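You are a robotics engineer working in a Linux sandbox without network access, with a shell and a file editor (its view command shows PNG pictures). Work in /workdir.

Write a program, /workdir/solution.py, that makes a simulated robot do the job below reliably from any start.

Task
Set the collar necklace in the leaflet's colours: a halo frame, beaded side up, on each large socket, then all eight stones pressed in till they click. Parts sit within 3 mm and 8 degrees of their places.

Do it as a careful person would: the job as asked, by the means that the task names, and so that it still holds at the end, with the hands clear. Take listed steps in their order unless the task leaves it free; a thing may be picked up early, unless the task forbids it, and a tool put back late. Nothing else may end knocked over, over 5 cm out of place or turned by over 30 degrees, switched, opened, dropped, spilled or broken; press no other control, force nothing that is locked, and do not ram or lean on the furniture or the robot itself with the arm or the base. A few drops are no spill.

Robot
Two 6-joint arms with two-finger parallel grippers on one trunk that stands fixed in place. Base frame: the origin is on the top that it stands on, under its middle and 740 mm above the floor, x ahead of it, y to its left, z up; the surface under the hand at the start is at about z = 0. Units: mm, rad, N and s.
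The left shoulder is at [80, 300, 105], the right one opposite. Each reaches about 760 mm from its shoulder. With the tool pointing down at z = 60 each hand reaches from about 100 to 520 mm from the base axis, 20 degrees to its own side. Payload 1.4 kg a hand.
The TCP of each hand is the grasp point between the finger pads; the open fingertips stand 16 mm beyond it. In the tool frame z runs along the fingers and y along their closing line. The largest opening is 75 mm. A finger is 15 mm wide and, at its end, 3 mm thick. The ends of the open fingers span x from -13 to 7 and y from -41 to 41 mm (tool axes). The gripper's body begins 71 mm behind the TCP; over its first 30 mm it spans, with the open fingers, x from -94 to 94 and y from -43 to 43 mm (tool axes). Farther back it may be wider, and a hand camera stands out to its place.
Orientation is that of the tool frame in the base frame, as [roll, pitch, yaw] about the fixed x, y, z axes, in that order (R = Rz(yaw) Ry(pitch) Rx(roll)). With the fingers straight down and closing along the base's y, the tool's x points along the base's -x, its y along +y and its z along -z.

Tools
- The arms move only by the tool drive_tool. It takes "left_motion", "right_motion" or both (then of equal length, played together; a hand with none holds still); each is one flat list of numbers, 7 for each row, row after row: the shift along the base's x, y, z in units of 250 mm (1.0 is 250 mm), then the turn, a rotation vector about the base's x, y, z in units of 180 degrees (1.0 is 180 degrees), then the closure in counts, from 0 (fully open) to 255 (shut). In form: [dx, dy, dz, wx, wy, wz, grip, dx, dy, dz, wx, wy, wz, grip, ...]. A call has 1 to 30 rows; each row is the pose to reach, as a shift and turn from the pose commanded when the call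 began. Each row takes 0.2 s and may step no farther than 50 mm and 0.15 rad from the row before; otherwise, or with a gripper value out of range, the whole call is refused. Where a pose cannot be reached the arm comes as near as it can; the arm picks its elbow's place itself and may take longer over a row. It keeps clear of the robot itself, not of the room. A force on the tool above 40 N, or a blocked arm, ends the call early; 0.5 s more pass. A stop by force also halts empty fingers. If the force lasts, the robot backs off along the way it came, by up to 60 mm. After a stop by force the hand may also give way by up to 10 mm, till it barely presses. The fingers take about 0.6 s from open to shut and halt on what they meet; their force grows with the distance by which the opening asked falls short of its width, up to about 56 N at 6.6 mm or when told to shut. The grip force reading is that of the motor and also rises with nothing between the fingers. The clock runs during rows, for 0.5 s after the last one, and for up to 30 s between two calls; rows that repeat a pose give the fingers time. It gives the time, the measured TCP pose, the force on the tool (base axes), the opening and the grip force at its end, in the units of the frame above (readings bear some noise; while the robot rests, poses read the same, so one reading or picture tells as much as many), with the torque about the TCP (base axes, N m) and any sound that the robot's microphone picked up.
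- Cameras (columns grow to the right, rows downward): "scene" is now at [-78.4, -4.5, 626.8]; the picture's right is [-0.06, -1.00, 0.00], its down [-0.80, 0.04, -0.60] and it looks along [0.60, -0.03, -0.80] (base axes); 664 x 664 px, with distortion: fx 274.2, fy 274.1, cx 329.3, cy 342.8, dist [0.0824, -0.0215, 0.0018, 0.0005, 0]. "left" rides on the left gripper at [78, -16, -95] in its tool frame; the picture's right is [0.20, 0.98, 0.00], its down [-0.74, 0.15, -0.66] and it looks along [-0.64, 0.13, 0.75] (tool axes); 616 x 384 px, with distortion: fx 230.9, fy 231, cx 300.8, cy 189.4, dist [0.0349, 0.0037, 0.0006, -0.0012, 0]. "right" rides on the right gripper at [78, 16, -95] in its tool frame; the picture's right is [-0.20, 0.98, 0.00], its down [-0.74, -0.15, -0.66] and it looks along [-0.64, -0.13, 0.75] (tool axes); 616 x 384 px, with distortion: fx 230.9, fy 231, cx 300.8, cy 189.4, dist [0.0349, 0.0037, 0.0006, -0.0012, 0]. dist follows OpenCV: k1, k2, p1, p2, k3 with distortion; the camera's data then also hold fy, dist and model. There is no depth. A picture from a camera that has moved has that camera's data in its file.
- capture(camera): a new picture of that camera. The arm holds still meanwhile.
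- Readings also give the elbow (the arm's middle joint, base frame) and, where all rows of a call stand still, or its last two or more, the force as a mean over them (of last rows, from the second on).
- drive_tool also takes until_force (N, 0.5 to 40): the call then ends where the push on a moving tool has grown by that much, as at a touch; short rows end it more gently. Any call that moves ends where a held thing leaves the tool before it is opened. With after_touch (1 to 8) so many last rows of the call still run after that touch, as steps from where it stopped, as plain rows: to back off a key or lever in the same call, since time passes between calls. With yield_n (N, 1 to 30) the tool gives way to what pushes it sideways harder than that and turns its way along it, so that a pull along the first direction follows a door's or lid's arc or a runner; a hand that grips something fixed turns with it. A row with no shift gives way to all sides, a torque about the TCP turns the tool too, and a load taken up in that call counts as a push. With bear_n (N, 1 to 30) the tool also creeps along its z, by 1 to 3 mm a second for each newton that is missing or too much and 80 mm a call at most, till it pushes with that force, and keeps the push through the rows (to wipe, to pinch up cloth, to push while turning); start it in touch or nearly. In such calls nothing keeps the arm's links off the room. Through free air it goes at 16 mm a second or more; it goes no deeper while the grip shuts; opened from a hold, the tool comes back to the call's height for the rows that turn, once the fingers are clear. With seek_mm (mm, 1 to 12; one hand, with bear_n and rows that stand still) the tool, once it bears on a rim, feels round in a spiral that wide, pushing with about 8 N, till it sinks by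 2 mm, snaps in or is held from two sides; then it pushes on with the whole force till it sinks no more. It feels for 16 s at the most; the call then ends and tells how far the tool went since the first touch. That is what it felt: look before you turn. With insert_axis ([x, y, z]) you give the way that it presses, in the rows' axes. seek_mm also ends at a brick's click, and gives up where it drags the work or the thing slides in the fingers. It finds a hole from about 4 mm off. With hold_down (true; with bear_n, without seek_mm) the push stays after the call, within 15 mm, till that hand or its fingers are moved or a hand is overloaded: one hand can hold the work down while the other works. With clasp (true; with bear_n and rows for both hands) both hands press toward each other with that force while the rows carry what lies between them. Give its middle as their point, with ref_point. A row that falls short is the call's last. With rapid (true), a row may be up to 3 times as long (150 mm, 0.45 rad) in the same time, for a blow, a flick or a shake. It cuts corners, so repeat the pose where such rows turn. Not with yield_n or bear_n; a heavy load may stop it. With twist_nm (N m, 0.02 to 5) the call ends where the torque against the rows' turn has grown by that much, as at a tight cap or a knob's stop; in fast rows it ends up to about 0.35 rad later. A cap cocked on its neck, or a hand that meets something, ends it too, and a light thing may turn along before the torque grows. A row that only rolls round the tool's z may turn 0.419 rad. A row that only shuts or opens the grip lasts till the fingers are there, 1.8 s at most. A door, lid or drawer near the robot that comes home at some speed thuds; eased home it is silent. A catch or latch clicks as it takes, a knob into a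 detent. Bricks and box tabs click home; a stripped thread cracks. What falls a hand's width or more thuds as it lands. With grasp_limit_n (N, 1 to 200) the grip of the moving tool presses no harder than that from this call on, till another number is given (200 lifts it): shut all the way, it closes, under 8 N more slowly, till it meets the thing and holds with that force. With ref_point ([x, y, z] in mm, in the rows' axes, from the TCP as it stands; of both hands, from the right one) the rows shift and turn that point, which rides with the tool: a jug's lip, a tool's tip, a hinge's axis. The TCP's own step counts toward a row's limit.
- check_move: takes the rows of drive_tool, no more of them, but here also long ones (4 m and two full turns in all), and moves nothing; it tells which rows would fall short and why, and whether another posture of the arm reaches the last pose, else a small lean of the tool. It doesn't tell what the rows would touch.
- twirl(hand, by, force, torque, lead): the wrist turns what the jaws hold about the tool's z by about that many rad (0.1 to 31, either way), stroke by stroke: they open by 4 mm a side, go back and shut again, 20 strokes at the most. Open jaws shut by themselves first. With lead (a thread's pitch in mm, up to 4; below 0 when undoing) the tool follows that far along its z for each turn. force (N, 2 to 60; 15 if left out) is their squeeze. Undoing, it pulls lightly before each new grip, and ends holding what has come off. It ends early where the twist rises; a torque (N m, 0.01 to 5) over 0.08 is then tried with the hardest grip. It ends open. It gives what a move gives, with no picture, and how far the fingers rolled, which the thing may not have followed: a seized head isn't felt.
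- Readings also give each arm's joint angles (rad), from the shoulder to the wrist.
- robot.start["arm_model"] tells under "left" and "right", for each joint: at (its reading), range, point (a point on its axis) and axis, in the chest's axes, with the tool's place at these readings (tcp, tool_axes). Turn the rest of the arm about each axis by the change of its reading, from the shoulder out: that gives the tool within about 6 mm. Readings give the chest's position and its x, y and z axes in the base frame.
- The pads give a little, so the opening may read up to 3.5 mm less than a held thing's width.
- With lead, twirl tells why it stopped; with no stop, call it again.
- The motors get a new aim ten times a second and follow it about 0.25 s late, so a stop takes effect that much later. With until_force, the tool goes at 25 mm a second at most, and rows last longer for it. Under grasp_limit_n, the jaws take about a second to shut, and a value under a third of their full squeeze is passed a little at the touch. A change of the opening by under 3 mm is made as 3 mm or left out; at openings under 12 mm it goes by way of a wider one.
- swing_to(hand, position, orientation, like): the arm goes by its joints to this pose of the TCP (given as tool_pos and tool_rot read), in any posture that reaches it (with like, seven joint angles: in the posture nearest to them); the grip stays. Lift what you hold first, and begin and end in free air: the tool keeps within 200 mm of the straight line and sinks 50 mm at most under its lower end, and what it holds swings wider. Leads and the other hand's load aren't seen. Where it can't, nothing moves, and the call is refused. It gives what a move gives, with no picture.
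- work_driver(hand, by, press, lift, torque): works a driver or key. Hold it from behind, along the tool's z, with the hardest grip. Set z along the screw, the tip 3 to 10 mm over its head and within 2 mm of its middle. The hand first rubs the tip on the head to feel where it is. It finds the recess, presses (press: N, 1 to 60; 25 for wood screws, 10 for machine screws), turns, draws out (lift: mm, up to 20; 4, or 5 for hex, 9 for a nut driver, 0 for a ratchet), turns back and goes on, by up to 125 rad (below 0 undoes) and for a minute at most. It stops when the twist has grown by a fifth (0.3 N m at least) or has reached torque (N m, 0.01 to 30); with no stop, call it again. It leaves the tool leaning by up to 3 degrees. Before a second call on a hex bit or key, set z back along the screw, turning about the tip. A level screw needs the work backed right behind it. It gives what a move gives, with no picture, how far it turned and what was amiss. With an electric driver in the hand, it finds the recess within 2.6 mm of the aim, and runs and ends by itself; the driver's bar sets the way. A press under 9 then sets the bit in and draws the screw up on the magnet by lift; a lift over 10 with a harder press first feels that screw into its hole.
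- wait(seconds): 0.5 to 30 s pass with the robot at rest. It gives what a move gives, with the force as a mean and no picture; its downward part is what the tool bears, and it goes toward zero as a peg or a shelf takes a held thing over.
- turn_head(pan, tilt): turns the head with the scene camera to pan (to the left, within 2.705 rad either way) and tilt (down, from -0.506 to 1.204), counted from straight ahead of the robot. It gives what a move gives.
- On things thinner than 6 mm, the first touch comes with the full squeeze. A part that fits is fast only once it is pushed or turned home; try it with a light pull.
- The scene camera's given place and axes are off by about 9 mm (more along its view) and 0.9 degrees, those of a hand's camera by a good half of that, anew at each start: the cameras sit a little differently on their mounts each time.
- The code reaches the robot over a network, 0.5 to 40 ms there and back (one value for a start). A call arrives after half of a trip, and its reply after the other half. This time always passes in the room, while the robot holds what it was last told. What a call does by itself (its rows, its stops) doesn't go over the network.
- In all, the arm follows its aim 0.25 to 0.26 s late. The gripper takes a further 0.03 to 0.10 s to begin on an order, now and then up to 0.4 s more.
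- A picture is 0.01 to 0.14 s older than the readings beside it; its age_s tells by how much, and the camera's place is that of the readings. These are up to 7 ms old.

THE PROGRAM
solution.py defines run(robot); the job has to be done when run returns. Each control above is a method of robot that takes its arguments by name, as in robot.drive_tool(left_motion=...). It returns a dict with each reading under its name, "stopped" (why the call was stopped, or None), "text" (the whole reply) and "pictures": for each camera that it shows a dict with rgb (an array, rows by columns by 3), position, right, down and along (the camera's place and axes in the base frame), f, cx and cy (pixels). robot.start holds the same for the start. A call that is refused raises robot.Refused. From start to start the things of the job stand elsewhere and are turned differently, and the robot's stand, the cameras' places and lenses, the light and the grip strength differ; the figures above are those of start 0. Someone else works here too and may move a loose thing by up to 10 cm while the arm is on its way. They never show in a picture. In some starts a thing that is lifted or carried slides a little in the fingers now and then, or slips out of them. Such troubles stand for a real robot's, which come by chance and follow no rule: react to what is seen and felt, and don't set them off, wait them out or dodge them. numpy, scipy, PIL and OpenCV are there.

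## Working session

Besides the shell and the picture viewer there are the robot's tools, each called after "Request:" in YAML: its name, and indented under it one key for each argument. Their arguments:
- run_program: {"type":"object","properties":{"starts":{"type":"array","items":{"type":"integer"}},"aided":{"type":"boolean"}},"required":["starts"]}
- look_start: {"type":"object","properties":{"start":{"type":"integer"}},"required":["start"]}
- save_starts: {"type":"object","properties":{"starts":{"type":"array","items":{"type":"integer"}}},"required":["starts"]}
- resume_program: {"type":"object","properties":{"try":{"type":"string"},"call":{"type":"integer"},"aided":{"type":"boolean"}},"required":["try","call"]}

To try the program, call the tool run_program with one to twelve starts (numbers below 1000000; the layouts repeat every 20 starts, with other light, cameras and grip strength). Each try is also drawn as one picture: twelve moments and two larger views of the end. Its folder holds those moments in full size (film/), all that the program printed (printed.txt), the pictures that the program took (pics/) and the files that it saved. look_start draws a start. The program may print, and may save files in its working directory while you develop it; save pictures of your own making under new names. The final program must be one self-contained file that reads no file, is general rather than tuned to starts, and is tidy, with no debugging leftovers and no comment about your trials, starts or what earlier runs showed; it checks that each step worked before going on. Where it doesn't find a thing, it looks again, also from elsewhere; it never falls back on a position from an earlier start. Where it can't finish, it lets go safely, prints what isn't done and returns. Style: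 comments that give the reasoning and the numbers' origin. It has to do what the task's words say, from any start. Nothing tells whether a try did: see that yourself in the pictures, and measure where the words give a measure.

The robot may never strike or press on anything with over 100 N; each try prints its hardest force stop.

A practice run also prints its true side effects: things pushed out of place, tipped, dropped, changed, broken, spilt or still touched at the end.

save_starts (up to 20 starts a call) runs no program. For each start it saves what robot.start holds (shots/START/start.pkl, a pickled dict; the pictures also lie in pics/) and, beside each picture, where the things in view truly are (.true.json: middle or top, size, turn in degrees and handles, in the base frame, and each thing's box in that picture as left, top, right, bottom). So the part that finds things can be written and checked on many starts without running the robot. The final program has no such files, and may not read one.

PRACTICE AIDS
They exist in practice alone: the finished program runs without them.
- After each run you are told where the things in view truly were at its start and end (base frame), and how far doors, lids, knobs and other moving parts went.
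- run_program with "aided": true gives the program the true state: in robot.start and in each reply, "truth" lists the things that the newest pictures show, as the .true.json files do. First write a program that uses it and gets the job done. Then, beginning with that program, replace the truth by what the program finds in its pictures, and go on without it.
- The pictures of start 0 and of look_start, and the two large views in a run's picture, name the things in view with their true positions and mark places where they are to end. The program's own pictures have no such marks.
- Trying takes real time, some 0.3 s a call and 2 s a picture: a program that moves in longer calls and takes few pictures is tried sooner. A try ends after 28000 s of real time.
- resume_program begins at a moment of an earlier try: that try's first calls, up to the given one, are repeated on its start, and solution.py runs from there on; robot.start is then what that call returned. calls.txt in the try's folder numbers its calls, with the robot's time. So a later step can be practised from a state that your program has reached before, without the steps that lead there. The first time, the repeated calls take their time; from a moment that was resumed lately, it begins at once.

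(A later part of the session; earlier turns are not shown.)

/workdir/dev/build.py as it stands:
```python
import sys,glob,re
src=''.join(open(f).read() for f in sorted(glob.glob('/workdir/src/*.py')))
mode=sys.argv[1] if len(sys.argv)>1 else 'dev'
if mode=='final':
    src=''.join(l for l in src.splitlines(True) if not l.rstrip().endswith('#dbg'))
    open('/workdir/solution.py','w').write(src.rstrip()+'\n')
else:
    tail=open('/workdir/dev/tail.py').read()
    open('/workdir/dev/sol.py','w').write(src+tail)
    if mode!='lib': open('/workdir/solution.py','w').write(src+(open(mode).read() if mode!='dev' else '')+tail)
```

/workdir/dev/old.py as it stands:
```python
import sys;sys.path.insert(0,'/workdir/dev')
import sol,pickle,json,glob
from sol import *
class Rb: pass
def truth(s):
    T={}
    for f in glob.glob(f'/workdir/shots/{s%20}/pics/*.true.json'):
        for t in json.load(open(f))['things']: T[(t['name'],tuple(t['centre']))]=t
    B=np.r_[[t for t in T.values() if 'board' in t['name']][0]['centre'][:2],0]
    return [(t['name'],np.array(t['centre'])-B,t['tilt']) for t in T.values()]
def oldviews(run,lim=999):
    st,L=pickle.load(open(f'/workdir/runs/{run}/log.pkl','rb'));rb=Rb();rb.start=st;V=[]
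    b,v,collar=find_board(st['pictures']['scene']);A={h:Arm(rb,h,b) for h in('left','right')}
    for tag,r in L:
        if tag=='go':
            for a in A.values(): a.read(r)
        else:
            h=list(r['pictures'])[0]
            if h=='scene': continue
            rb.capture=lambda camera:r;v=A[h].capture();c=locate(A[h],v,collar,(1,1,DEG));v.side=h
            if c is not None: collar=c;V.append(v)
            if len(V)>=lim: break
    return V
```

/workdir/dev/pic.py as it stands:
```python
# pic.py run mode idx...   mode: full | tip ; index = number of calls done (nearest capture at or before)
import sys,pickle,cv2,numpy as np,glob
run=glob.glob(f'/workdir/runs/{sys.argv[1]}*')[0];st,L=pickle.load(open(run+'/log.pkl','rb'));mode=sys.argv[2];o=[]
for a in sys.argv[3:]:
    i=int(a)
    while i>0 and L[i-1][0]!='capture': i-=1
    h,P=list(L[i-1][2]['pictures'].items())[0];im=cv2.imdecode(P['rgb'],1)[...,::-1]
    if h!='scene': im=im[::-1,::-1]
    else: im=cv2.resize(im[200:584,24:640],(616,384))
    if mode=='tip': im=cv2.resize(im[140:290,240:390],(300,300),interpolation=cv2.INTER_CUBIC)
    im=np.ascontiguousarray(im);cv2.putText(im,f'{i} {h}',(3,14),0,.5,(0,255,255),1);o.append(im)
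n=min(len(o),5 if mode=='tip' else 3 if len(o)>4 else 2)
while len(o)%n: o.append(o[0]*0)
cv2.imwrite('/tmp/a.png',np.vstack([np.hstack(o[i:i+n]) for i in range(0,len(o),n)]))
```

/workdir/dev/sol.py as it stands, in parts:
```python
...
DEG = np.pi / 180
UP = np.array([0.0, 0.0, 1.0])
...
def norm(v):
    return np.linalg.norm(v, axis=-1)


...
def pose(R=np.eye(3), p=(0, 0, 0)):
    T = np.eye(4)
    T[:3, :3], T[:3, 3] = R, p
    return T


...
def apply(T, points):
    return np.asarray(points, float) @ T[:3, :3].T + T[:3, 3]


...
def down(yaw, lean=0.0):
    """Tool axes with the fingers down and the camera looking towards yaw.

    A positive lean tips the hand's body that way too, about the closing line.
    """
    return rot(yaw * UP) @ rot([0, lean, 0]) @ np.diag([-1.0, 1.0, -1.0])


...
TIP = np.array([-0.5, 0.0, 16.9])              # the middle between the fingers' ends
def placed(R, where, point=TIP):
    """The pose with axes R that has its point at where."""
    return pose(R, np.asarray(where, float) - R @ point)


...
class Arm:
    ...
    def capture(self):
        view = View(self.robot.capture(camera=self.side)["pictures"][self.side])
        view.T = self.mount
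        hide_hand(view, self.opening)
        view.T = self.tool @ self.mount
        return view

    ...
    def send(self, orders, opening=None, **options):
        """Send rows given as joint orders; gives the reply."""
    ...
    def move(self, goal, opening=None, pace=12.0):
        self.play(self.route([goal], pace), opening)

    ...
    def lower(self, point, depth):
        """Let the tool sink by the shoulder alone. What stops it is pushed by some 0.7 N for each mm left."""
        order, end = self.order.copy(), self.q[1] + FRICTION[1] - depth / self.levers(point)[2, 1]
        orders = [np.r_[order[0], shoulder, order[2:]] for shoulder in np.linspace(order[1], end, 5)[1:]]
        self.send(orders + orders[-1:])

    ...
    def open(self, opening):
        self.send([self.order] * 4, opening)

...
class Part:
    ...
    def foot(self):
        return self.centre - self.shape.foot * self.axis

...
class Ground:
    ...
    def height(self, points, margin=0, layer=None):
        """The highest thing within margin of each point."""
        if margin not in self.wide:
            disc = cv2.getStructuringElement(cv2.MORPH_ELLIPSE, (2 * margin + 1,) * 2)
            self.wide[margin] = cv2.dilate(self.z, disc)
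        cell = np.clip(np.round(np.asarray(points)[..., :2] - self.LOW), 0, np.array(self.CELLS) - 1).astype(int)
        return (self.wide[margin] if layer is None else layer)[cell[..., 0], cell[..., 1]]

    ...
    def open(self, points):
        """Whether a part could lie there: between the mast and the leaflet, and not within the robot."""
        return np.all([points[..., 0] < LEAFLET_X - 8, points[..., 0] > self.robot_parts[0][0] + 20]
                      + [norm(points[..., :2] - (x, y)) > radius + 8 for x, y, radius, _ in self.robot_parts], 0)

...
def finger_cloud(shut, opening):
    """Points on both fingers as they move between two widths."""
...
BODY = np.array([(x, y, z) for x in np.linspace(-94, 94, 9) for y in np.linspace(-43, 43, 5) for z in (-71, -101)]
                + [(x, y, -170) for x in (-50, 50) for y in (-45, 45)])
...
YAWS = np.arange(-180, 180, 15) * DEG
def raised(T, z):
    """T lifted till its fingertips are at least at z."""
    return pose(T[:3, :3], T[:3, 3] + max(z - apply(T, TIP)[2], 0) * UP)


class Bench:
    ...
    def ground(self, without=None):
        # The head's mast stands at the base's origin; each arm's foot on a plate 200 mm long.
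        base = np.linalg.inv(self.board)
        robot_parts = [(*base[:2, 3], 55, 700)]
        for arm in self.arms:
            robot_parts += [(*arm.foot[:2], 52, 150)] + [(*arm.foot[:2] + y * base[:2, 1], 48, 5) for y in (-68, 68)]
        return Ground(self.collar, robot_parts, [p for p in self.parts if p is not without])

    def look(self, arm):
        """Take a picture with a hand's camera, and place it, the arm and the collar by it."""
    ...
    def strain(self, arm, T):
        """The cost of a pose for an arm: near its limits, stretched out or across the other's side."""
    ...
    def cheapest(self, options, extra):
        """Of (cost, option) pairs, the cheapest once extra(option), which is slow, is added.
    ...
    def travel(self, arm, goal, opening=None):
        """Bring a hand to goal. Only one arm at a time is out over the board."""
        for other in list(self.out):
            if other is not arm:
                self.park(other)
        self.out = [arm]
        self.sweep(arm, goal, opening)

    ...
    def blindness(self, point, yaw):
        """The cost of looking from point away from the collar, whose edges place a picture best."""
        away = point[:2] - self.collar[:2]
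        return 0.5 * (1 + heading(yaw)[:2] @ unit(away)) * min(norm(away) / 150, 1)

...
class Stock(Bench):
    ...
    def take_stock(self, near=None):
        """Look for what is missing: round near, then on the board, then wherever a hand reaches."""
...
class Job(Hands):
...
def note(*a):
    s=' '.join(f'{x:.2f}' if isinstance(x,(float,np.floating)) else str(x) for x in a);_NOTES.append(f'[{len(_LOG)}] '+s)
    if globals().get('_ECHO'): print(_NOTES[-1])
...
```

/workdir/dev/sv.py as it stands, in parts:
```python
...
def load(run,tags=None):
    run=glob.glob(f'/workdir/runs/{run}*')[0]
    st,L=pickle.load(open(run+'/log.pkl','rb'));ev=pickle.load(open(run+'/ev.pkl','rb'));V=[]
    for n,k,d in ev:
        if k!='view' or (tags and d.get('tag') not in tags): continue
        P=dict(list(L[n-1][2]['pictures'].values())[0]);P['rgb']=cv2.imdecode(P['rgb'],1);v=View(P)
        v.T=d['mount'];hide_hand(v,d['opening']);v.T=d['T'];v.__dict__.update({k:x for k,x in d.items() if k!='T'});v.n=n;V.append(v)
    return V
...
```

View /tmp/a.png

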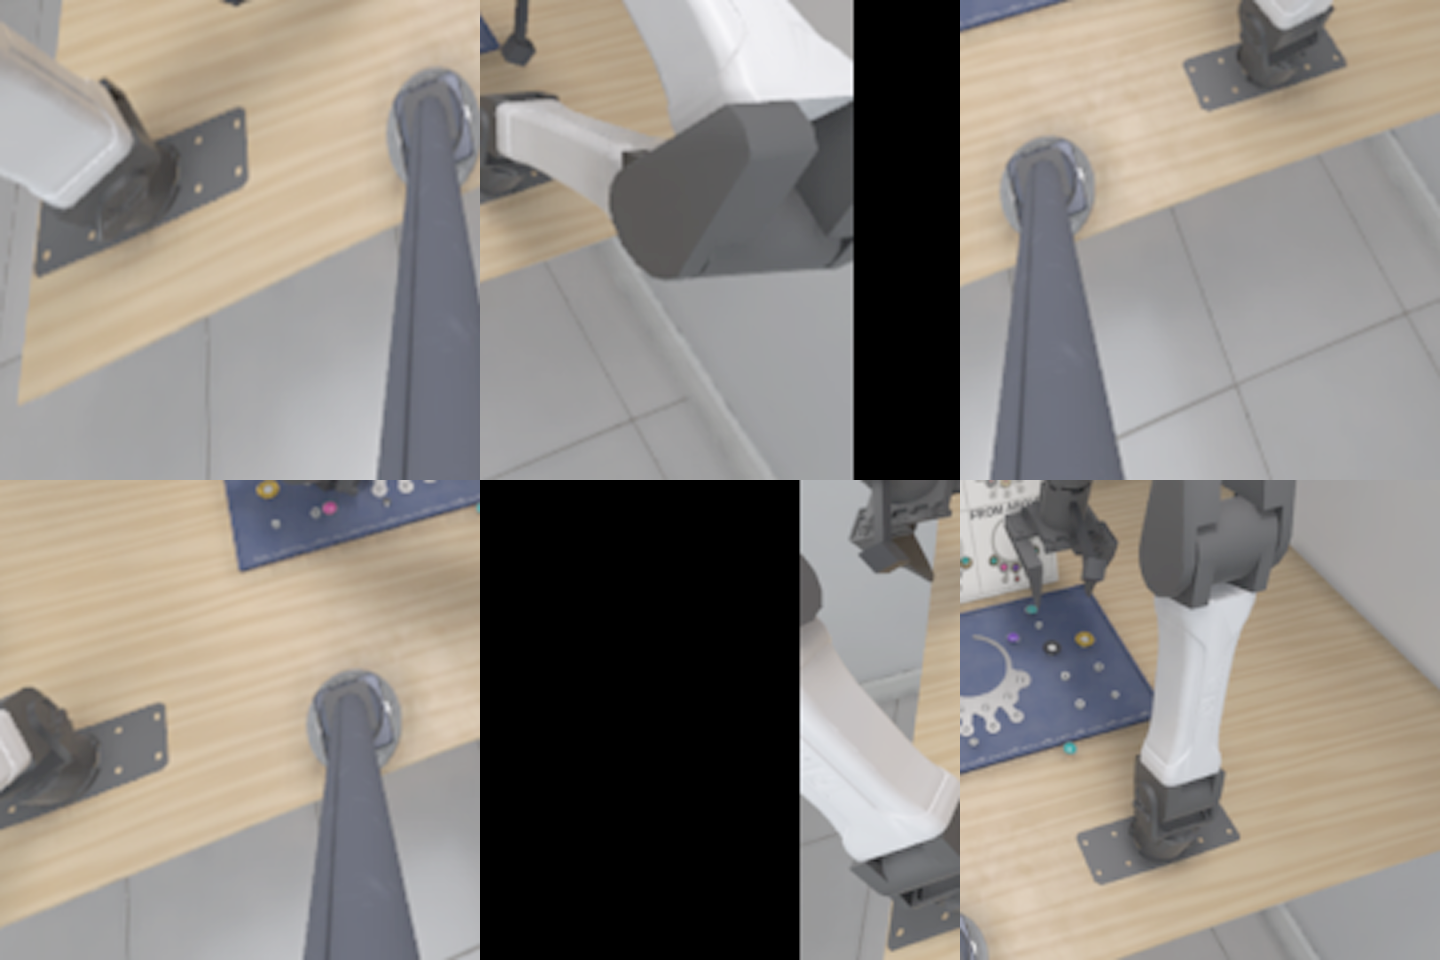

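```bash
cd /workdir && cat > /tmp/t.py <<'E'
import sys;sys.path.insert(0,'dev')
from sv import *
for run,rng in (('016_start16',[(80,92),(105,160),(210,245),(270,290),(405,425),(440,465),(525,547),(560,578)]),('016_start18',[(140,167),(320,345),(360,385),(462,490),(740,754),(765,780),(990,1030),(1150,1190)]),('016_start10',[(605,630),(670,730)])):
    run_=glob.glob(f'runs/{run}*')[0];ev=pickle.load(open(run_+'/ev.pkl','rb'));st,L=pickle.load(open(run_+'/log.pkl','rb'))
    for a,b in rng:
        print(run,a,b)
        for n,k,d in ev:
            if k=='view' and a<=n<=b and d['tag'] in('pick','down'):
                T=d['T']@np.linalg.inv(d['mount']);tip=apply(T,TIP)
                if tip[2]>26: continue
                lean=np.degrees(np.arcsin(T[2,0]));roll=np.degrees(np.arcsin(T[2,1]))
                s=-1 if lean>0 else 1
                print('  ',n,'tip',tip.round(1),'lean %.1f roll %.1f'%(lean,roll),'body',apply(T,[94*s,43,-71]).round(),apply(T,[94*s,-43,-71]).round(),'F',L[n-2][2].get(d['side']+'_contact_force'),d['placed'])
E
python3 /tmp/t.py
```

```text
016_start16 80 92
   83 tip [-107.9   37.4   19.5] lean 42.0 roll -0.2 body [-33. -75.  22.] [-116.  -98.   22.] F [-0.6, -1.9, 7.5] True
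016_start16 105 160
   107 tip [-61.2 119.6  13.9] lean -41.7 roll -0.6 body [-190.  162.   16.] [-190.   76.   17.] F [0.0, 0.5, 1.1] True
   121 tip [-59.2 119.2  13.2] lean -41.8 roll 0.2 body [-188.  163.   16.] [-189.   77.   15.] F [0.3, -0.8, 1.3] True
   123 tip [-58.8 120.   13.2] lean -42.0 roll 0.2 body [-188.  164.   16.] [-188.   78.   15.] F [0.0, -2.0, 2.0] True
   126 tip [-58.9 119.9  13.2] lean -42.0 roll 0.1 body [-188.  163.   15.] [-188.   77.   15.] F [-0.8, -2.9, 1.4] True
   132 tip [  9.4 -10.   21.7] lean 42.2 roll 0.1 body [-92.  80.  24.] [-17. 123.  24.] F [-0.1, -0.1, 1.7] True
   152 tip [11.2 -6.8 18.5] lean 41.4 roll -0.3 body [-90.  83.  22.] [-15. 126.  23.] F [0.9, 0.3, 4.1] True
016_start16 210 245
   212 tip [-104.9   32.1   15.8] lean -41.9 roll -0.3 body [-166.  154.   18.] [-226.   93.   18.] F [0.1, -0.3, 1.4] True
   221 tip [-104.8   31.2   13.5] lean -42.8 roll -1.1 body [-167.  152.   13.] [-227.   91.   15.] F [0.2, -1.8, 2.6] True
   227 tip [-104.7   32.5   13.7] lean -43.7 roll -1.2 body [-169.  152.   11.] [-228.   90.   13.] F [1.2, -1.2, 3.2] True
   231 tip [-105.7   33.5   13.8] lean -43.9 roll -1.1 body [-171.  153.   11.] [-229.   90.   12.] F [-0.3, -3.6, 1.0] True
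   234 tip [-103.3   36.6   13.6] lean -44.1 roll -0.2 body [-169.  156.   11.] [-227.   93.   11.] F [1.0, -0.9, 3.3] True
   240 tip [-61.7 -93.8  15.3] lean 25.3 roll 0.8 body [-104.   28.   55.] [-18.  28.  54.] F [-0.5, -0.5, 1.8] True
   244 tip [-61.6 -94.   13.3] lean 25.5 roll 0.8 body [-103.   29.   53.] [-17.  28.  52.] F [-0.5, 1.6, 4.0] True
016_start16 270 290
016_start16 405 425
   410 tip [ 21.7 -10.1  20. ] lean 42.3 roll -0.3 body [ 48. 123.  22.] [122.  80.  22.] F [5.8, -5.1, 0.8] True
016_start16 440 465
   440 tip [18.5 -6.5 18.8] lean 41.9 roll -0.1 body [120. -96.  22.] [  45. -139.   22.] F [1.9, -0.2, 4.4] True
016_start16 525 547
   532 tip [ 22.4 -10.8  19.9] lean 42.3 roll 0.0 body [ 49. 122.  22.] [124.  79.  22.] F [3.9, -3.0, 4.2] True
016_start16 560 578
   564 tip [ 27.2 -11.9  19.8] lean 42.2 roll -0.8 body [ 51. 121.  22.] [127.  80.  23.] F [-6.8, 4.6, 1.2] True
016_start18 140 167
   140 tip [86.9 49.3 15.5] lean -41.9 roll 0.2 body [-45.  17.  18.] [  1. -56.  18.] F [0.5, -0.3, 2.1] True
   142 tip [87.6 48.8 13.4] lean -41.9 roll 0.2 body [-44.  16.  16.] [  1. -56.  15.] F [0.2, 0.7, 1.4] True
   145 tip [88.6 49.2 13. ] lean -42.1 roll 0.5 body [-44.  17.  15.] [  2. -56.  14.] F [-2.7, -0.6, 1.4] True
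   147 tip [89.  49.7 13. ] lean -42.4 roll 0.5 body [-43.  17.  15.] [  3. -55.  14.] F [2.4, 2.2, 0.2] True
   149 tip [89.  49.8 13. ] lean -42.4 roll 0.5 body [-43.  17.  15.] [  3. -55.  14.] F [2.7, 2.0, -0.4] True
   152 tip [89.3 50.  13. ] lean -42.6 roll 0.6 body [-43.  18.  14.] [  3. -55.  13.] F [2.6, 3.1, 0.1] True
016_start18 320 345
   320 tip [-121.4  -84.8   16.1] lean 30.3 roll -0.1 body [ 10. -69.  45.] [  -8. -153.   45.] F [0.3, 0.7, 2.1] True
   328 tip [-118.4  -83.7   12.4] lean 29.4 roll 0.4 body [ 12. -68.  43.] [  -6. -152.   43.] F [-1.1, -0.1, 1.0] True
   330 tip [-119.2  -83.9   12.2] lean 29.5 roll 0.3 body [ 12. -68.  43.] [  -6. -152.   42.] F [-2.1, -1.6, -0.1] True
   333 tip [-119.4  -83.8   12.2] lean 29.5 roll 0.3 body [ 11. -68.  43.] [  -6. -152.   42.] F [-0.9, 0.3, 0.5] True
   338 tip [  -9.2 -160.5   21. ] lean -42.3 roll 0.1 body [ -52. -290.   23.] [  34. -289.   22.] F [0.4, 0.2, 1.1] True
   340 tip [ -10.  -160.6   14.9] lean -42.3 roll 0.3 body [ -53. -290.   17.] [  33. -289.   16.] F [0.2, 1.5, 1.7] True
   342 tip [  -9.8 -160.6   13.7] lean -42.6 roll 0.4 body [ -53. -290.   15.] [  33. -290.   14.] F [-2.5, -0.2, 4.4] True
016_start18 360 385
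   360 tip [-47.2 282.8   6.5] lean -29.8 roll 0.1 body [-180.  273.   36.] [-146.  194.   36.] F [0.2, 0.0, 2.3] True
   377 tip [-46.2 282.4   5. ] lean -29.1 roll -0.9 body [-178.  272.   35.] [-144.  193.   37.] F [-0.9, -3.9, 3.9] True
   383 tip [-45.9 282.7   5.2] lean -28.7 roll -1.6 body [-178.  271.   36.] [-142.  193.   38.] F [-1.0, -4.1, 3.8] True
016_start18 462 490
   462 tip [-116.3   58.7   24.7] lean 41.7 roll -0.2 body [-27. 160.  28.] [16. 86. 28.] F [0.8, 0.8, 2.8] True
   488 tip [-109.    79.6   19.8] lean 35.6 roll 0.1 body [-19. 179.  37.] [ 23. 105.  37.] F [0.2, -0.5, 1.8] True
   490 tip [-109.3   81.    15.1] lean 36.1 roll 0.8 body [-20. 181.  32.] [ 23. 107.  31.] F [2.4, -2.1, 1.1] True
016_start18 740 754
   742 tip [-62.4 101.8  25.1] lean 42.2 roll 0.1 body [59. 41. 28.] [ -2. -19.  27.] F [-1.4, -2.4, 4.4] True
016_start18 765 780
   768 tip [-59.6 102.5  23.9] lean 41.9 roll 0.8 body [62. 42. 27.] [  1. -19.  26.] F [3.0, 0.8, 3.8] True
016_start18 990 1030
   996 tip [-108.2   79.2   18.2] lean 35.8 roll -0.3 body [ -4. 164.  34.] [26. 83. 35.] F [4.1, -1.2, -0.3] True
   1008 tip [-110.2   81.    13.4] lean 36.3 roll 0.4 body [ -5. 165.  29.] [24. 84. 28.] F [1.1, -0.3, -1.7] True
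   1012 tip [-109.6   80.7   14.3] lean 36.2 roll 0.1 body [ -5. 165.  30.] [25. 84. 30.] F [-2.9, 2.0, 0.4] True
   1015 tip [-109.8   80.6   13.8] lean 36.2 roll 0.3 body [ -5. 165.  30.] [25. 84. 29.] F [-1.8, 1.0, 0.2] True
   1020 tip [-98.4  80.5  18.4] lean -41.8 roll 0.0 body [-232.   53.   21.] [-189.  -21.   21.] F [1.0, 0.1, 1.7] True
   1022 tip [-99.   81.1  15.1] lean -41.9 roll 0.4 body [-232.   54.   18.] [-189.  -21.   17.] F [1.0, 0.7, 1.0] True
   1024 tip [-99.   81.4  13.5] lean -42.0 roll 0.7 body [-232.   54.   16.] [-189.  -20.   15.] F [-0.5, 3.8, 3.0] True
016_start18 1150 1190
   1167 tip [-110.9   79.9   14.6] lean 36.6 roll -0.4 body [21. 51. 29.] [-23. -22.  30.] F [-1.6, -2.7, 5.0] True
   1171 tip [-110.9   80.    14.7] lean 36.6 roll -0.5 body [21. 52. 29.] [-24. -22.  30.] F [1.4, -2.1, 4.8] True
   1174 tip [-116.2   79.7   13.1] lean 37.7 roll -1.6 body [16. 52. 24.] [-28. -22.  27.] F [1.0, -0.8, 3.7] True
   1180 tip [-70.2 -94.5  19.4] lean -41.7 roll 0.5 body [-113. -223.   23.] [ -27. -224.   22.] F [0.1, 0.6, 1.2] True
   1182 tip [-71.4 -94.   14.9] lean -41.7 roll 1.3 body [-114. -223.   19.] [ -28. -223.   17.] F [-0.4, -0.2, 0.8] True
   1184 tip [-71.  -93.2  13.2] lean -41.9 roll 1.6 body [-114. -222.   17.] [ -28. -222.   14.] F [-2.5, -1.1, 3.8] True
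016_start10 605 630
   609 tip [ 0.7  6.4 16.9] lean -35.7 roll 0.2 body [  9. 141.  33.] [-74. 119.  33.] F [-0.1, 1.2, 0.7] True
   612 tip [-0.7  5.  14.1] lean -35.6 roll 0.2 body [  8. 140.  31.] [-75. 118.  30.] F [-0.3, 0.5, 1.7] True
   615 tip [-1.   4.8 13.3] lean -35.5 roll 0.1 body [  8. 139.  30.] [-75. 118.  30.] F [0.1, 1.0, 1.2] True
   620 tip [-55.4  91.5  24.4] lean 35.9 roll -0.0 body [ 33. 193.  41.] [ 76. 118.  41.] F [3.4, -1.4, 1.5] True
   622 tip [-56.9  91.9  17.7] lean 35.9 roll 0.1 body [ 31. 193.  34.] [ 75. 119.  34.] F [0.8, 1.3, 2.2] True
   624 tip [-58.7  92.3  14.1] lean 36.3 roll 0.6 body [ 30. 194.  30.] [ 73. 119.  29.] F [0.0, 0.3, 2.3] True
016_start10 670 730
   673 tip [-66.3  84.5  18.7] lean -41.9 roll -0.2 body [-200.   58.   21.] [-157.  -17.   21.] F [1.0, 0.2, 2.6] True
   675 tip [-66.4  86.   14.8] lean -42.1 roll 0.3 body [-200.   59.   17.] [-157.  -16.   16.] F [0.3, 0.0, 1.2] True
   677 tip [-66.4  86.   14.7] lean -42.1 roll 0.3 body [-200.   59.   17.] [-157.  -16.   16.] F [-0.7, 0.0, 1.1] True
   679 tip [-66.4  86.1  14.7] lean -42.1 roll 0.3 body [-200.   59.   17.] [-157.  -16.   16.] F [0.9, -0.1, 1.8] True
   682 tip [-66.4  86.3  14.6] lean -42.2 roll 0.4 body [-200.   59.   17.] [-157.  -15.   16.] F [0.3, 1.2, 2.3] True
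   687 tip [-57.2  79.1  22.8] lean 35.8 roll -0.0 body [ 31. 180.  39.] [ 74. 106.  39.] F [0.1, -0.1, 0.7] True
   689 tip [-58.9  80.5  17.9] lean 35.8 roll -0.1 body [ 30. 182.  35.] [ 73. 107.  35.] F [7.1, -4.4, -1.4] True
   691 tip [-59.3  80.6  16.9] lean 35.9 roll -0.0 body [ 29. 182.  33.] [ 72. 107.  33.] F [-2.3, 2.5, 2.2] True
   713 tip [-56.6  80.6  23.2] lean -42.1 roll -0.1 body [-190.   53.   25.] [-147.  -21.   25.] F [-0.6, 0.3, 1.1] True
   715 tip [-56.9  81.3  18.2] lean -42.2 roll 0.6 body [-190.   54.   20.] [-147.  -20.   19.] F [0.0, 1.7, 0.7] True
   718 tip [-56.9  81.7  16.5] lean -42.4 roll 0.7 body [-190.   54.   18.] [-147.  -20.   17.] F [1.1, 1.2, 1.0] True
   723 tip [-58.9  89.9  21.4] lean 35.9 roll -0.1 body [ 30. 191.  38.] [ 73. 116.  38.] F [0.0, -0.3, 0.9] True
   725 tip [-60.1  90.8  13.4] lean 36.0 roll 0.0 body [ 28. 192.  30.] [ 72. 117.  30.] F [-1.0, -0.2, 1.2] True
   727 tip [-60.   90.7  12.3] lean 36.3 roll 0.1 body [ 28. 192.  28.] [ 72. 118.  28.] F [-0.8, 0.0, 2.4] True
```

```bash
cd /workdir && cat > dev/exp6.py <<'E'

def run(robot):
    J=Job(robot);J.take_stock();g=J.ground()
    for lean in (33,36,39,42,46,-42,-46,-50,-54):
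        opts=[]
        for arm in J.arms:
            for x in (-230,-200,-180):
                for y in range(-120,121,40):
                    for yaw in YAWS:
                        T=placed(down(yaw,lean*DEG),(x,y,0));P=apply(T,np.r_[BODY,finger_cloud(0,20)])
                        P=P[P[:,2]<50]
                        if g.height(P,12).max()>0: continue
                        opts.append((0.5*(arm not in J.out)+J.blindness(np.array([x,y,0.]),yaw),(arm,T)))
        c,o=J.cheapest(opts,lambda o:J.strain(*o)+J.strain(o[0],raised(o[1],50)))
        if o is None: note('none',lean);continue
        arm,T=o
        try:
            J.travel(arm,raised(T,50),20)
            h=max(-(87.9*np.cos(lean*DEG)-94*np.sin(abs(lean)*DEG)),0)+(20 if lean>0 else 8)
            arm.move(raised(T,h),pace=6);J.look(arm)
            for i in range(8):
                z=apply(arm.tool,TIP)[2];arm.lower(TIP,7);t=arm.tool
                note('lean',lean,arm.side,apply(t,TIP),np.degrees(np.arcsin(t[2,:2])),arm.reply[arm.side+'_contact_force'])
                if z-apply(t,TIP)[2]<2.5: break
            arm.send([arm.q]*2);v=J.look(arm);t=arm.tool
            note('LIMIT',lean,apply(t,TIP),np.degrees(np.arcsin(t[2,:2])),v.placed,np.degrees(arm.q))
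            robot.capture(camera='scene')
            arm.move(raised(t,55),pace=8)
        except Trouble as e: note('!!',e)
E
python3 dev/build.py dev/exp6.py
```

```text
(no output)
```

Request:
run_program:
  starts: [7]
  aided: true

```text
start 7: the program ran to its end; ended at 215 s after 121 calls; force stops 0; side effects: none; picture: runs/017_start7/film.png
truly, at the start (base frame, mm): gold halo frame middle [337.0, 133.0, 17.0], turned -90.0 degrees; black halo frame middle [337.0, 189.0, 17.0], turned -90.0 degrees; gold halo frame middle [337.0, -193.0, 17.0], turned -90.0 degrees; black halo frame middle [337.0, -137.0, 17.0], turned -90.0 degrees; gold halo frame middle [281.0, 189.0, 17.0], turned -90.0 degrees; teal snap stone middle [444.0, 22.0, 15.0], turned 51.0 degrees; pink snap stone middle [431.0, 117.0, 15.0], turned 57.0 degrees; purple snap stone middle [348.0, -65.0, 17.0], turned 49.0 degrees; pink snap stone middle [249.0, -68.0, 15.0], turned 131.0 degrees; teal snap stone middle [187.0, -17.0, 15.0], turned 64.0 degrees; white mini snap middle [189.0, 195.0, 14.0], turned 14.0 degrees; red mini snap middle [175.0, -68.0, 18.0], turned -178.0 degrees; white mini snap middle [415.0, -205.0, 14.0], turned -136.0 degrees; necklace project board middle [317.0, -2.0, 9.0], turned -90.0 degrees; collar necklace middle [313.0, -2.0, 11.0], turned -90.0 degrees; necklace leaflet middle [587.0, -2.0, 133.0], turned -90.0 degrees
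truly, at the end (base frame, mm): gold halo frame middle [337.0, 133.0, 17.0], turned -90.0 degrees; black halo frame middle [337.0, 189.0, 17.0], turned -90.0 degrees; gold halo frame middle [337.0, -193.0, 17.0], turned -90.0 degrees; black halo frame middle [337.0, -137.0, 17.0], turned -90.0 degrees; gold halo frame middle [281.0, 189.0, 17.0], turned -90.0 degrees; teal snap stone middle [426.0, 74.0, 15.0], turned 50.0 degrees; pink snap stone middle [431.0, 117.0, 15.0], turned 57.0 degrees; purple snap stone middle [348.0, -65.0, 17.0], turned 49.0 degrees; pink snap stone middle [249.0, -68.0, 15.0], turned 131.0 degrees; teal snap stone middle [187.0, -17.0, 15.0], turned 64.0 degrees; white mini snap middle [189.0, 195.0, 14.0], turned 14.0 degrees; red mini snap middle [175.0, -68.0, 18.0], turned -178.0 degrees; white mini snap middle [415.0, -205.0, 14.0], turned -136.0 degrees; collar necklace middle [313.0, -2.0, 11.0], turned -90.0 degrees; necklace project board middle [317.0, -2.0, 9.0], turned -90.0 degrees
calls 121 real s 141 cpu 37
```

```bash
cd /workdir && grep -E "lean|LIMIT|!!|none|Trace" runs/017_start7/notes.txt | cut -c1-200
```

```text
[64] lean 33 right [-211.18 -150.42   51.33] [27.72 -5.95] [0.2, -0.5, 0.2]
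[66] LIMIT 33 [-203.26 -164.79   67.11] [23.96 -8.31] True [103.26 -11.41 132.77  73.61 108.59 -36.34]
[72] lean 36 right [-215.71 -149.5    77.14] [24.54 -9.01] [0.3, 0.8, -1.1]
[74] LIMIT 36 [-210.31 -165.15  105.87] [ 16.97 -11.23] True [101.09 -17.16 125.09  81.64 105.86 -30.9 ]
[80] lean 39 right [-204.28 -176.76  160.88] [ -3.45 -11.98] [-1.4, -0.5, -2.3]
[82] LIMIT 39 [-203.22 -177.92  161.92] [ -4.41 -11.08] True [ 83.01 -30.81 114.78  87.41  95.42 -29.41]
[83] !! the right hand can't reach where it should go
[83] !! the right hand can't reach where it should go
[83] !! the right hand can't reach where it should go
[87] lean -42 right [-198.9   -82.52    6.16] [-42.61  -0.91] [-2.0, -2.4, 5.9]
[88] lean -42 right [-198.99  -81.94    6.29] [-42.54  -1.46] [-1.2, -3.9, 9.4]
[90] LIMIT -42 [-198.85  -82.82    6.31] [-42.54  -1.56] True [ 97.11 -11.99 143.51  42.8  129.7   77.49]
[96] lean -46 right [-199.49  -84.62    7.15] [-45.9   -2.49] [1.4, -0.9, 0.9]
[97] lean -46 right [-198.65  -84.43    7.06] [-46.36  -3.37] [-0.5, -3.3, 5.5]
[99] LIMIT -46 [-199.15  -84.14    8.69] [-46.45  -2.96] True [100.67 -10.3  143.3   44.63 134.07  80.86]
[105] lean -50 right [-197.97  -85.12   15.2 ] [-50.11  -3.16] [-0.3, 0.5, 0.1]
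[106] lean -50 right [-196.9   -88.54    8.08] [-49.96  -5.49] [-0.8, 0.1, 2.2]
[107] lean -50 right [-196.81  -88.59    8.06] [-49.96  -5.54] [-0.2, -2.0, 3.2]
[109] LIMIT -50 [-197.56  -86.11   13.39] [-50.1   -3.68] True [103.12  -8.8  142.68  47.6  137.8   85.28]
[115] lean -54 right [-198.76  -82.72   26.6 ] [-54.2  -2.5] [-0.2, -0.5, 1.3]
[116] lean -54 right [-198.25  -85.44   19.86] [-54.17  -4.74] [-0.6, 0.3, 1.4]
[117] lean -54 right [-198.26  -85.41   19.87] [-54.17  -4.73] [0.5, -1.4, 1.5]
[119] LIMIT -54 [-199.37  -82.29   26.61] [-54.23  -2.32] True [106.3   -8.99 141.5   51.19 141.78  89.8 ]
```

```bash
cd /workdir && cat > dev/exp6.py <<'E'

def run(robot):
    J=Job(robot);J.take_stock();g=J.ground()
    for lean in (33,36,39,42,46,-42,-46,-50,-54):
        opts=[]
        for arm in J.arms:
            for x in (-200,-170,-100,-50,0,50,100):
                for y in (-330,-290,-60,0,60,290,330):
                    if not 280<norm(arm.foot[:2]-(x,y))<400: continue
                    for yaw in YAWS:
                        T=placed(down(yaw,lean*DEG),(x,y,0));P=apply(T,np.r_[BODY,finger_cloud(0,20)])
                        P=P[P[:,2]<50]
                        if g.height(P,12).max()>0: continue
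                        opts.append((0.5*(arm not in J.out)+J.blindness(np.array([x,y,0.]),yaw),(arm,T)))
        c,o=J.cheapest(opts,lambda o:J.strain(*o)+J.strain(o[0],raised(o[1],50)))
        if o is None: note('none',lean);continue
        arm,T=o
        try:
            J.travel(arm,raised(T,50),20)
            h=max(-(87.9*np.cos(lean*DEG)-94*np.sin(abs(lean)*DEG)),0)+(20 if lean>0 else 8)
            arm.move(raised(T,h),pace=6);J.look(arm)
            for i in range(12):
                h-=3;arm.move(pose(T[:3,:3],T[:3,3]+h*UP),pace=6);t=arm.tool
                note('lean',lean,h,arm.side,apply(t,TIP),np.degrees(np.arcsin(t[2,:2])),arm.reply[arm.side+'_contact_force'])
                if apply(t,TIP)[2]-h>6 or arm.reply[arm.side+'_contact_force'][2]>12: break
            v=J.look(arm);t=arm.tool
            note('LIMIT',lean,apply(t,TIP),np.degrees(np.arcsin(t[2,:2])),v.placed,np.degrees(arm.q))
            robot.capture(camera='scene')
            arm.move(raised(t,55),pace=8)
        except Trouble as e: note('!!',e)
E
python3 dev/build.py dev/exp6.py
```

```text
(no output)
```

Request:
run_program:
  starts: [7]

```text
start 7: the program ran to its end; ended at 296 s after 187 calls; force stops 0; side effects: none; picture: runs/018_start7/film.png
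truly, at the start (base frame, mm): gold halo frame middle [337.0, 133.0, 17.0], turned -90.0 degrees; black halo frame middle [337.0, 189.0, 17.0], turned -90.0 degrees; gold halo frame middle [337.0, -193.0, 17.0], turned -90.0 degrees; black halo frame middle [337.0, -137.0, 17.0], turned -90.0 degrees; gold halo frame middle [281.0, 189.0, 17.0], turned -90.0 degrees; teal snap stone middle [444.0, 22.0, 15.0], turned 51.0 degrees; pink snap stone middle [431.0, 117.0, 15.0], turned 57.0 degrees; purple snap stone middle [348.0, -65.0, 17.0], turned 49.0 degrees; pink snap stone middle [249.0, -68.0, 15.0], turned 131.0 degrees; teal snap stone middle [187.0, -17.0, 15.0], turned 64.0 degrees; white mini snap middle [189.0, 195.0, 14.0], turned 14.0 degrees; red mini snap middle [175.0, -68.0, 18.0], turned -178.0 degrees; white mini snap middle [415.0, -205.0, 14.0], turned -136.0 degrees; necklace project board middle [317.0, -2.0, 9.0], turned -90.0 degrees; collar necklace middle [313.0, -2.0, 11.0], turned -90.0 degrees; necklace leaflet middle [587.0, -2.0, 133.0], turned -90.0 degrees
truly, at the end (base frame, mm): gold halo frame middle [337.0, 133.0, 17.0], turned -90.0 degrees; black halo frame middle [337.0, 189.0, 17.0], turned -90.0 degrees; gold halo frame middle [337.0, -193.0, 17.0], turned -90.0 degrees; black halo frame middle [337.0, -137.0, 17.0], turned -90.0 degrees; gold halo frame middle [281.0, 189.0, 17.0], turned -90.0 degrees; teal snap stone middle [444.0, 22.0, 15.0], turned 51.0 degrees; pink snap stone middle [431.0, 117.0, 15.0], turned 57.0 degrees; purple snap stone middle [348.0, -65.0, 17.0], turned 49.0 degrees; pink snap stone middle [249.0, -68.0, 15.0], turned 131.0 degrees; teal snap stone middle [187.0, -17.0, 15.0],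 turned 64.0 degrees; white mini snap middle [189.0, 195.0, 14.0], turned 14.0 degrees; red mini snap middle [175.0, -68.0, 18.0], turned -178.0 degrees; white mini snap middle [415.0, -205.0, 14.0], turned -136.0 degrees; necklace project board middle [317.0, -2.0, 9.0], turned -90.0 degrees; collar necklace middle [313.0, -2.0, 11.0], turned -90.0 degrees; necklace leaflet middle [587.0, -2.0, 133.0], turned -90.0 degrees
calls 187 real s 195 cpu 43
```

```bash
cd /workdir && grep -E "lean|LIMIT|!!|none|Trace" runs/018_start7/notes.txt | cut -c1-200
```

```text
[71] lean 33 17 left [ 48.96 289.87  17.14] [33.17  0.27] [-3.0, -2.0, 0.4]
[72] lean 33 14 left [ 50.2  290.34  13.82] [33.09  0.11] [-1.8, -0.3, 1.5]
[73] lean 33 11 left [ 51.03 290.25  11.2 ] [32.92 -0.07] [3.3, 2.4, 0.4]
[74] lean 33 8 left [ 50.52 290.19   8.8 ] [32.89 -0.14] [0.0, -0.3, 2.5]
[75] lean 33 5 left [ 49.8  289.96   5.2 ] [32.96 -0.06] [-0.2, 0.0, 1.3]
[76] lean 33 2 left [ 49.73 289.87   1.87] [33.12  0.29] [-0.5, 0.6, 2.1]
[77] lean 33 -1 left [ 49.7  289.85   1.7 ] [33.13  0.13] [-0.5, 0.1, 2.6]
[78] lean 33 -4 left [ 49.79 289.9    1.51] [33.11  0.2 ] [0.4, 1.4, 4.3]
[79] lean 33 -7 left [ 49.95 289.15   1.12] [33.37 -0.07] [2.1, 2.3, 7.1]
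[80] LIMIT 33 [ 49.95 289.15   1.12] [33.37 -0.07] False [-19.91  34.93  98.08  67.6   61.21  52.51]
[86] lean 36 17 left [ 50.   289.88  18.18] [35.9  -0.14] [5.1, 0.9, -0.9]
[87] lean 36 14 left [ 50.28 290.07  14.66] [35.87 -0.21] [1.2, 0.1, 2.6]
[88] lean 36 11 left [ 48.85 289.48   9.61] [36.32  0.44] [-1.2, -0.4, 1.1]
[89] lean 36 8 left [ 51.02 290.43   8.16] [35.81 -0.26] [2.2, 1.3, -1.5]
[90] lean 36 5 left [ 49.66 289.73   5.81] [35.96 -0.05] [-0.3, -0.3, 1.5]
[91] lean 36 2 left [ 49.09 289.63   2.31] [36.22  0.22] [1.1, 0.2, 1.9]
[92] lean 36 -1 left [ 49.32 289.52   2.06] [36.21  0.32] [-0.3, 1.0, 2.9]
[93] lean 36 -4 left [ 49.2  289.36   1.91] [36.28  0.02] [1.1, 2.4, 5.7]
[94] lean 36 -7 left [ 49.39 288.62   1.61] [36.67  0.01] [1.4, 2.6, 7.0]
[95] LIMIT 36 [ 49.39 288.62   1.61] [36.67  0.01] False [-20.88  37.16  96.6   69.69  59.02  50.61]
[101] lean 39 17 left [ 49.44 290.4   16.69] [38.9   0.33] [-0.5, -1.3, 1.4]
[102] lean 39 14 left [ 50.39 289.94  13.74] [39.1   0.14] [-0.4, -0.5, 2.2]
[103] lean 39 11 left [ 49.21 289.77  10.94] [39.11  0.04] [0.5, -0.7, 2.4]
[104] lean 39 8 left [ 50.1  290.1    7.42] [39.   -0.03] [1.4, 0.4, 1.9]
[105] lean 39 5 left [ 50.   290.04   5.5 ] [39.   -0.05] [0.3, 0.5, 2.1]
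[106] lean 39 2 left [ 49.99 290.05   5.44] [39.   -0.04] [1.4, 0.0, 3.6]
[107] lean 39 -1 left [ 50.11 290.23   5.24] [38.99  0.01] [-1.0, -0.8, 6.3]
[108] LIMIT 39 [ 50.11 290.23   5.24] [38.99  0.01] False [-21.62  38.92  94.47  72.38  57.72  48.69]
[115] lean 42 17 right [  50.49 -289.65   17.48] [42.05  0.19] [-1.1, 1.0, 1.4]
[116] lean 42 14 right [  50.65 -289.72   14.74] [42.08 -0.  ] [0.0, 0.5, 1.9]
[117] lean 42 11 right [  49.88 -289.53   12.44] [42.07  0.08] [-0.4, 0.2, 1.4]
[118] lean 42 8 right [  49.92 -289.7    12.23] [42.05  0.09] [-1.1, 1.3, 4.4]
[119] lean 42 5 right [  49.95 -289.62   11.95] [42.07  0.06] [-0.7, 1.6, 7.6]
[120] LIMIT 42 [  50.   -289.22   12.26] [42.1  0.1] True [-26.54  32.26 105.94  63.87  50.08  54.52]
[126] lean 46 23.56 right [  50.35 -289.95   23.74] [45.96  0.05] [-0.3, 0.0, 0.6]
[127] lean 46 20.56 right [  49.61 -289.73   20.55] [46.05 -0.03] [-0.9, 0.9, 2.0]
[128] lean 46 17.56 right [  49.71 -289.84   20.5 ] [46.1  -0.05] [-1.3, 1.6, 3.7]
[129] lean 46 14.56 right [  50.04 -289.92   20.26] [46.02 -0.11] [0.5, -0.2, 6.2]
[130] lean 46 11.56 right [  50.09 -289.75   20.11] [46.12 -0.1 ] [0.1, -1.0, 8.7]
[131] LIMIT 46 [  50.17 -289.56   20.36] [46.15 -0.09] True [-27.6   34.37 103.87  67.79  47.2   51.49]
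[138] lean -42 5 right [ 100.17 -329.43    5.86] [-42.06  -0.14] [4.2, -1.2, -1.1]
[139] lean -42 2 right [ 100.03 -329.74    3.72] [-42.02   0.01] [0.3, 1.0, 3.2]
[140] lean -42 -1 right [ 100.13 -329.66    3.4 ] [-42.04   0.15] [-0.6, -0.7, 6.2]
[141] lean -42 -4 right [ 100.2  -329.13    2.88] [-42.19   0.15] [-0.6, -1.2, 9.0]
[142] LIMIT -42 [ 100.03 -328.2     3.75] [-42.39   0.31] True [-20.26  17.39 113.97  39.87  46.56 -78.6 ]
[148] lean -46 11.56 right [ 100.21 -329.99   10.17] [-46.02  -0.05] [0.0, 0.2, 1.5]
[149] lean -46 8.56 right [ 100.88 -330.51    9.27] [-46.04  -0.2 ] [2.2, -0.8, 0.5]
[150] lean -46 5.56 right [  99.43 -329.79    5.11] [-45.99   0.18] [0.4, -1.2, 1.0]
[151] lean -46 2.56 right [  99.65 -329.98    3.92] [-45.97   0.24] [-1.9, -0.2, 2.2]
[152] lean -46 -0.44 right [  99.68 -329.94    3.64] [-45.95   0.36] [-0.2, -2.4, 6.7]
[153] lean -46 -3.44 right [  99.92 -329.13    3.66] [-47.31   0.38] [-0.4, -2.4, 6.8]
[154] LIMIT -46 [  99.84 -328.54    4.43] [-47.47   0.52] True [-22.86  17.86 115.39  38.59  41.2  -80.4 ]
[160] lean -50 20.51 right [ 100.07 -290.7    20.58] [-49.83  -0.24] [-0.7, 0.3, 2.0]
[161] lean -50 17.51 right [ 100.08 -289.74   15.72] [-50.15  -0.09] [-1.3, 0.0, 0.2]
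[162] lean -50 14.51 right [ 100.41 -290.17   16.8 ] [-49.98  -0.18] [2.2, -2.4, -1.5]
[163] lean -50 11.51 right [ 100.83 -290.29   12.84] [-50.    -0.11] [-1.1, 0.7, 1.9]
[164] lean -50 8.51 right [ 100.37 -290.1     7.16] [-50.04  -0.08] [0.0, -1.4, 1.2]
[165] lean -50 5.51 right [ 100.44 -290.29    7.33] [-49.92  -0.25] [3.2, -2.8, -1.2]
[166] lean -50 2.51 right [ 100.92 -289.5     5.06] [-50.32  -0.59] [-2.9, 2.1, 3.7]
[167] lean -50 -0.49 right [ 101.03 -289.8     4.81] [-50.21  -0.44] [-1.4, 0.1, 5.5]
[168] lean -50 -3.49 right [ 101.08 -289.08    4.41] [-50.98  -0.04] [-0.7, -1.7, 7.0]
[169] LIMIT -50 [ 101.08 -289.08    4.41] [-50.98  -0.04] False [-18.3   24.03 108.14  50.86  37.02 -95.91]
[175] lean -54 29.38 right [  99.76 -290.69   27.71] [-53.6    0.26] [1.0, 0.1, 1.3]
[176] lean -54 26.38 right [  99.62 -290.01   25.76] [-53.93   0.05] [0.0, 0.6, 1.7]
[177] lean -54 23.38 right [  99.82 -290.     22.37] [-53.92   0.03] [0.0, 0.0, 1.8]
[178] lean -54 20.38 right [ 100.   -289.69   19.14] [-54.12  -0.1 ] [-0.2, 1.2, 1.1]
[179] lean -54 17.38 right [  99.61 -289.81   16.07] [-54.03   0.47] [-1.6, 1.6, 1.0]
[180] lean -54 14.38 right [ 100.28 -289.9    15.36] [-54.05  -0.34] [1.5, -1.0, -0.3]
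[181] lean -54 11.38 right [  98.96 -289.6    11.83] [-53.98   0.01] [0.0, -0.9, 1.8]
[182] lean -54 8.38 right [  99.9  -289.81   10.59] [-54.04  -0.1 ] [-2.0, 1.2, 3.9]
[183] lean -54 5.38 right [  99.83 -289.89   10.29] [-53.99  -0.15] [-2.4, 1.3, 5.4]
[184] lean -54 2.38 right [ 100.79 -290.08    9.75] [-53.99   0.  ] [-1.4, 1.0, 8.1]
[185] LIMIT -54 [ 100.79 -290.08    9.75] [-53.99   0.  ] False [-19.54  24.9  107.18  53.39  34.15 -98.71]
```

```bash
cd /workdir && awk -F'[][]' '$2>=115 && $2<=305' runs/016_start10/notes.txt | grep -v -E "travel|frame\?" | cut -c1-170; python3 dev/pic.py 016_start10 tip 143 153 159 162 187 193 216 233 242 291 547 563 566 569 571
```

```text
[115] == handle gold frame [-36.25 191.17  17.61] 1.91 -> 0
[115] grip gold frame 0.59 ('left', -45, 0)
[119] sight [ 0.18  0.5  -0.  ] 0.53 0.54
[121] steer 2 [ 0.01  0.09 -1.85]
[123] sight [-0.41 -0.31 -0.  ] 0.47 0.54
[126] sight [0.21 0.19 0.  ] 0.43 0.54
[129] sight [ 0.04 -0.05 -0.  ] 0.41 0.54
[133] sight [ 0.08  0.05 -0.  ] 0.38 0.54
[133] steer 10 [0.26 0.13 0.58]
[134] soft 29.60
[136] gauge [ 0.51  0.32 13.82] [1.04 0.32 0.  ] 0.39 w 28.90 free [ 0.2  -0.13 -0.21] [-0.77  0.46 -0.03] 0.40
[138] gauge [ 0.32  0.35 13.82] [-0.18  0.03 -0.  ] 0.29 w 28.90 free [-0.44  0.09  0.44] [5.98 0.01 0.26] 0.32
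[141] gauge [ 0.17  0.27 13.82] [-0.15 -0.09  0.  ] 0.22 w 28.90 free [0.24 0.22 0.08] [-11.16   8.12  -0.49] 0.32
[151] steer 10 [ 0.21 -0.31  0.25]
[153] gauge [-1.3   0.09 13.82] [-1.47 -0.18  0.  ] 0.21 w 28.90 free [ 1.33 -0.13 -0.08] [-17.34  -5.5   -0.76] 0.26
[153] frame down 0 [ 1.79 -3.03 -0.17]
[157] steer 3 [-0.34 -0.14 -0.49]
[159] gauge [ 1.26 -0.25 13.82] [ 2.56 -0.33 -0.  ] 0.24 w 28.90 free [-0.55  0.19  0.05] [-1.79  4.69 -0.08] 0.29
[159] frame down 0 [-1.17  1.82 -2.57]
[163] == handle black frame [ 19.98 191.06  17.94] 0.58 -> 1
[163] grip black frame 0.85 ('left', -60, 0)
[166] sight [ 0.66 -0.31  0.  ] 0.41 0.58
[167] steer 1 [ 0.27 -1.35 -1.94]
[169] sight [-1.08  0.87 -0.  ] 0.53 0.58
[177] sight [ 0.02 -0.17 -0.  ] 0.49 0.58
[179] sight [0.01 0.04 0.  ] 0.49 0.58
[179] steer 10 [-0.15 -0.25  0.2 ]
[180] soft 27.40
[182] gauge [ 1.08 -0.07 14.2 ] [ 1.72 -0.07  0.  ] 0.33 w 26.60 free [-0.03 -0.03  0.34] [0.27 2.08 0.  ] 0.40
[184] gauge [ 1.39  0.19 14.2 ] [0.32 0.26 0.  ] 0.22 w 26.60 free [-0.52 -0.14 -0.33] [3.65 4.81 0.  ] 0.31
[187] gauge [ 1.71 -0.5  14.2 ] [ 0.32 -0.7   0.  ] 0.30 w 26.60 free [-1.48 -0.22  1.34] [-1.13  2.45 -0.  ] 0.47
[191] steer 4 [ 0.33 -0.32  0.08]
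[193] gauge [ 1.69 -0.65 14.2 ] [-0.02 -0.15 -0.  ] 0.34 w 26.60 free [-0.99  0.13  0.56] [-2.23  3.05 -0.  ] 0.43
[193] frame down 1 [-0.18 -0.29  1.24]
[214] steer 20 [-0.13 -0.18 -0.2 ]
[216] gauge [ 1.8  -0.53 14.2 ] [ 0.1   0.12 -0.  ] 0.29 w 26.60 free [-1.07  0.09  0.63] [-1.85  2.73 -0.  ] 0.39
[216] frame down 1 [ 0.53 -0.25  1.29]
[231] steer 14 [ 0.23 -0.92 -0.62]
[233] gauge [ 1.76 -0.72 14.2 ] [-0.03 -0.19 -0.  ] 0.30 w 26.60 free [-1.58  0.11  0.4 ] [ 2.36  5.66 -0.  ] 0.50
[233] frame down 1 [-1.25  2.32 -2.41]
[240] steer 6 [ 0.1  -0.34  0.16]
[242] gauge [ 1.74 -0.24 14.2 ] [-0.02  0.49  0.  ] 0.24 w 26.60 free [-0.67  0.77 -0.15] [5.33 4.1  0.  ] 0.30
[242] frame down 1 [ 1.65 -1.93  1.29]
[243] !!  the black frame doesn't go down over socket 2
[244] down [-70. 110.   8.] 1.78 0.00 0.00
[248] gauge [ 0.91 -0.76 14.2 ] [-0.83 -0.52 -0.  ] 0.23 w 26.60 free [-0.95  0.08  0.37] [2.45 4.96 0.  ] 0.40
[250] steer 2 [ 0.13 -0.29  0.04]
[252] touch [-0.07  0.35  1.85]
[261] == handle black frame [-68.86 108.53  10.98] 1.71 -> 1
[261] grip black frame 0.90 ('left', -45, 0)
[264] sight [-1.24  0.97 -0.  ] 0.34 0.39
[266] steer 2 [-0.39 -0.3   0.03]
[268] sight [ 0.03 -0.13  0.  ] 0.40 0.39
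[272] sight [ 0.77 -0.72 -0.  ] 0.33 0.39
[276] sight [ 0.15 -0.15  0.  ] 0.36 0.39
[278] sight [ 0.09  0.26 -0.  ] 0.36 0.39
[278] steer 10 [ 1.58 -0.7  -0.  ]
[279] soft 29.20
[281] gauge [-1.57 -0.59 14.39] [ 0.51 -0.59 -0.  ] 0.29 w 28.50 free [ 0.2   0.1  -0.07] [-1.25  2.13 -0.03] 0.34
[283] gauge [-1.54 -0.49 14.39] [0.03 0.11 0.  ] 0.35 w 28.50 free [0.14 0.14 0.26] [-1.36  2.72 -0.04] 0.40
[286] gauge [-0.74 -0.3  14.39] [ 0.8   0.19 -0.  ] 0.33 w 28.50 free [-0.68  0.27  0.08] [0.78 4.   0.02] 0.38
[289] steer 3 [-0.58 -0.25 -0.37]
[291] gauge [-0.94 -0.14 14.39] [-0.21  0.15 -0.  ] 0.43 w 28.50 free [-0.22 -0.03  0.3 ] [0.38 0.6  0.01] 0.44
[291] frame down 1 [-0.46  0.02 -1.8 ]
[302] steer 10 [-0.4  -0.59 -0.05]
[304] gauge [-1.06 -0.05 14.39] [-0.12  0.09 -0.  ] 0.50 w 28.50 free [-0.7   0.19  1.09] [-1.05 -0.   -0.03] 0.53
[304] frame down 1 [-0.77  0.48 -3.19]
```

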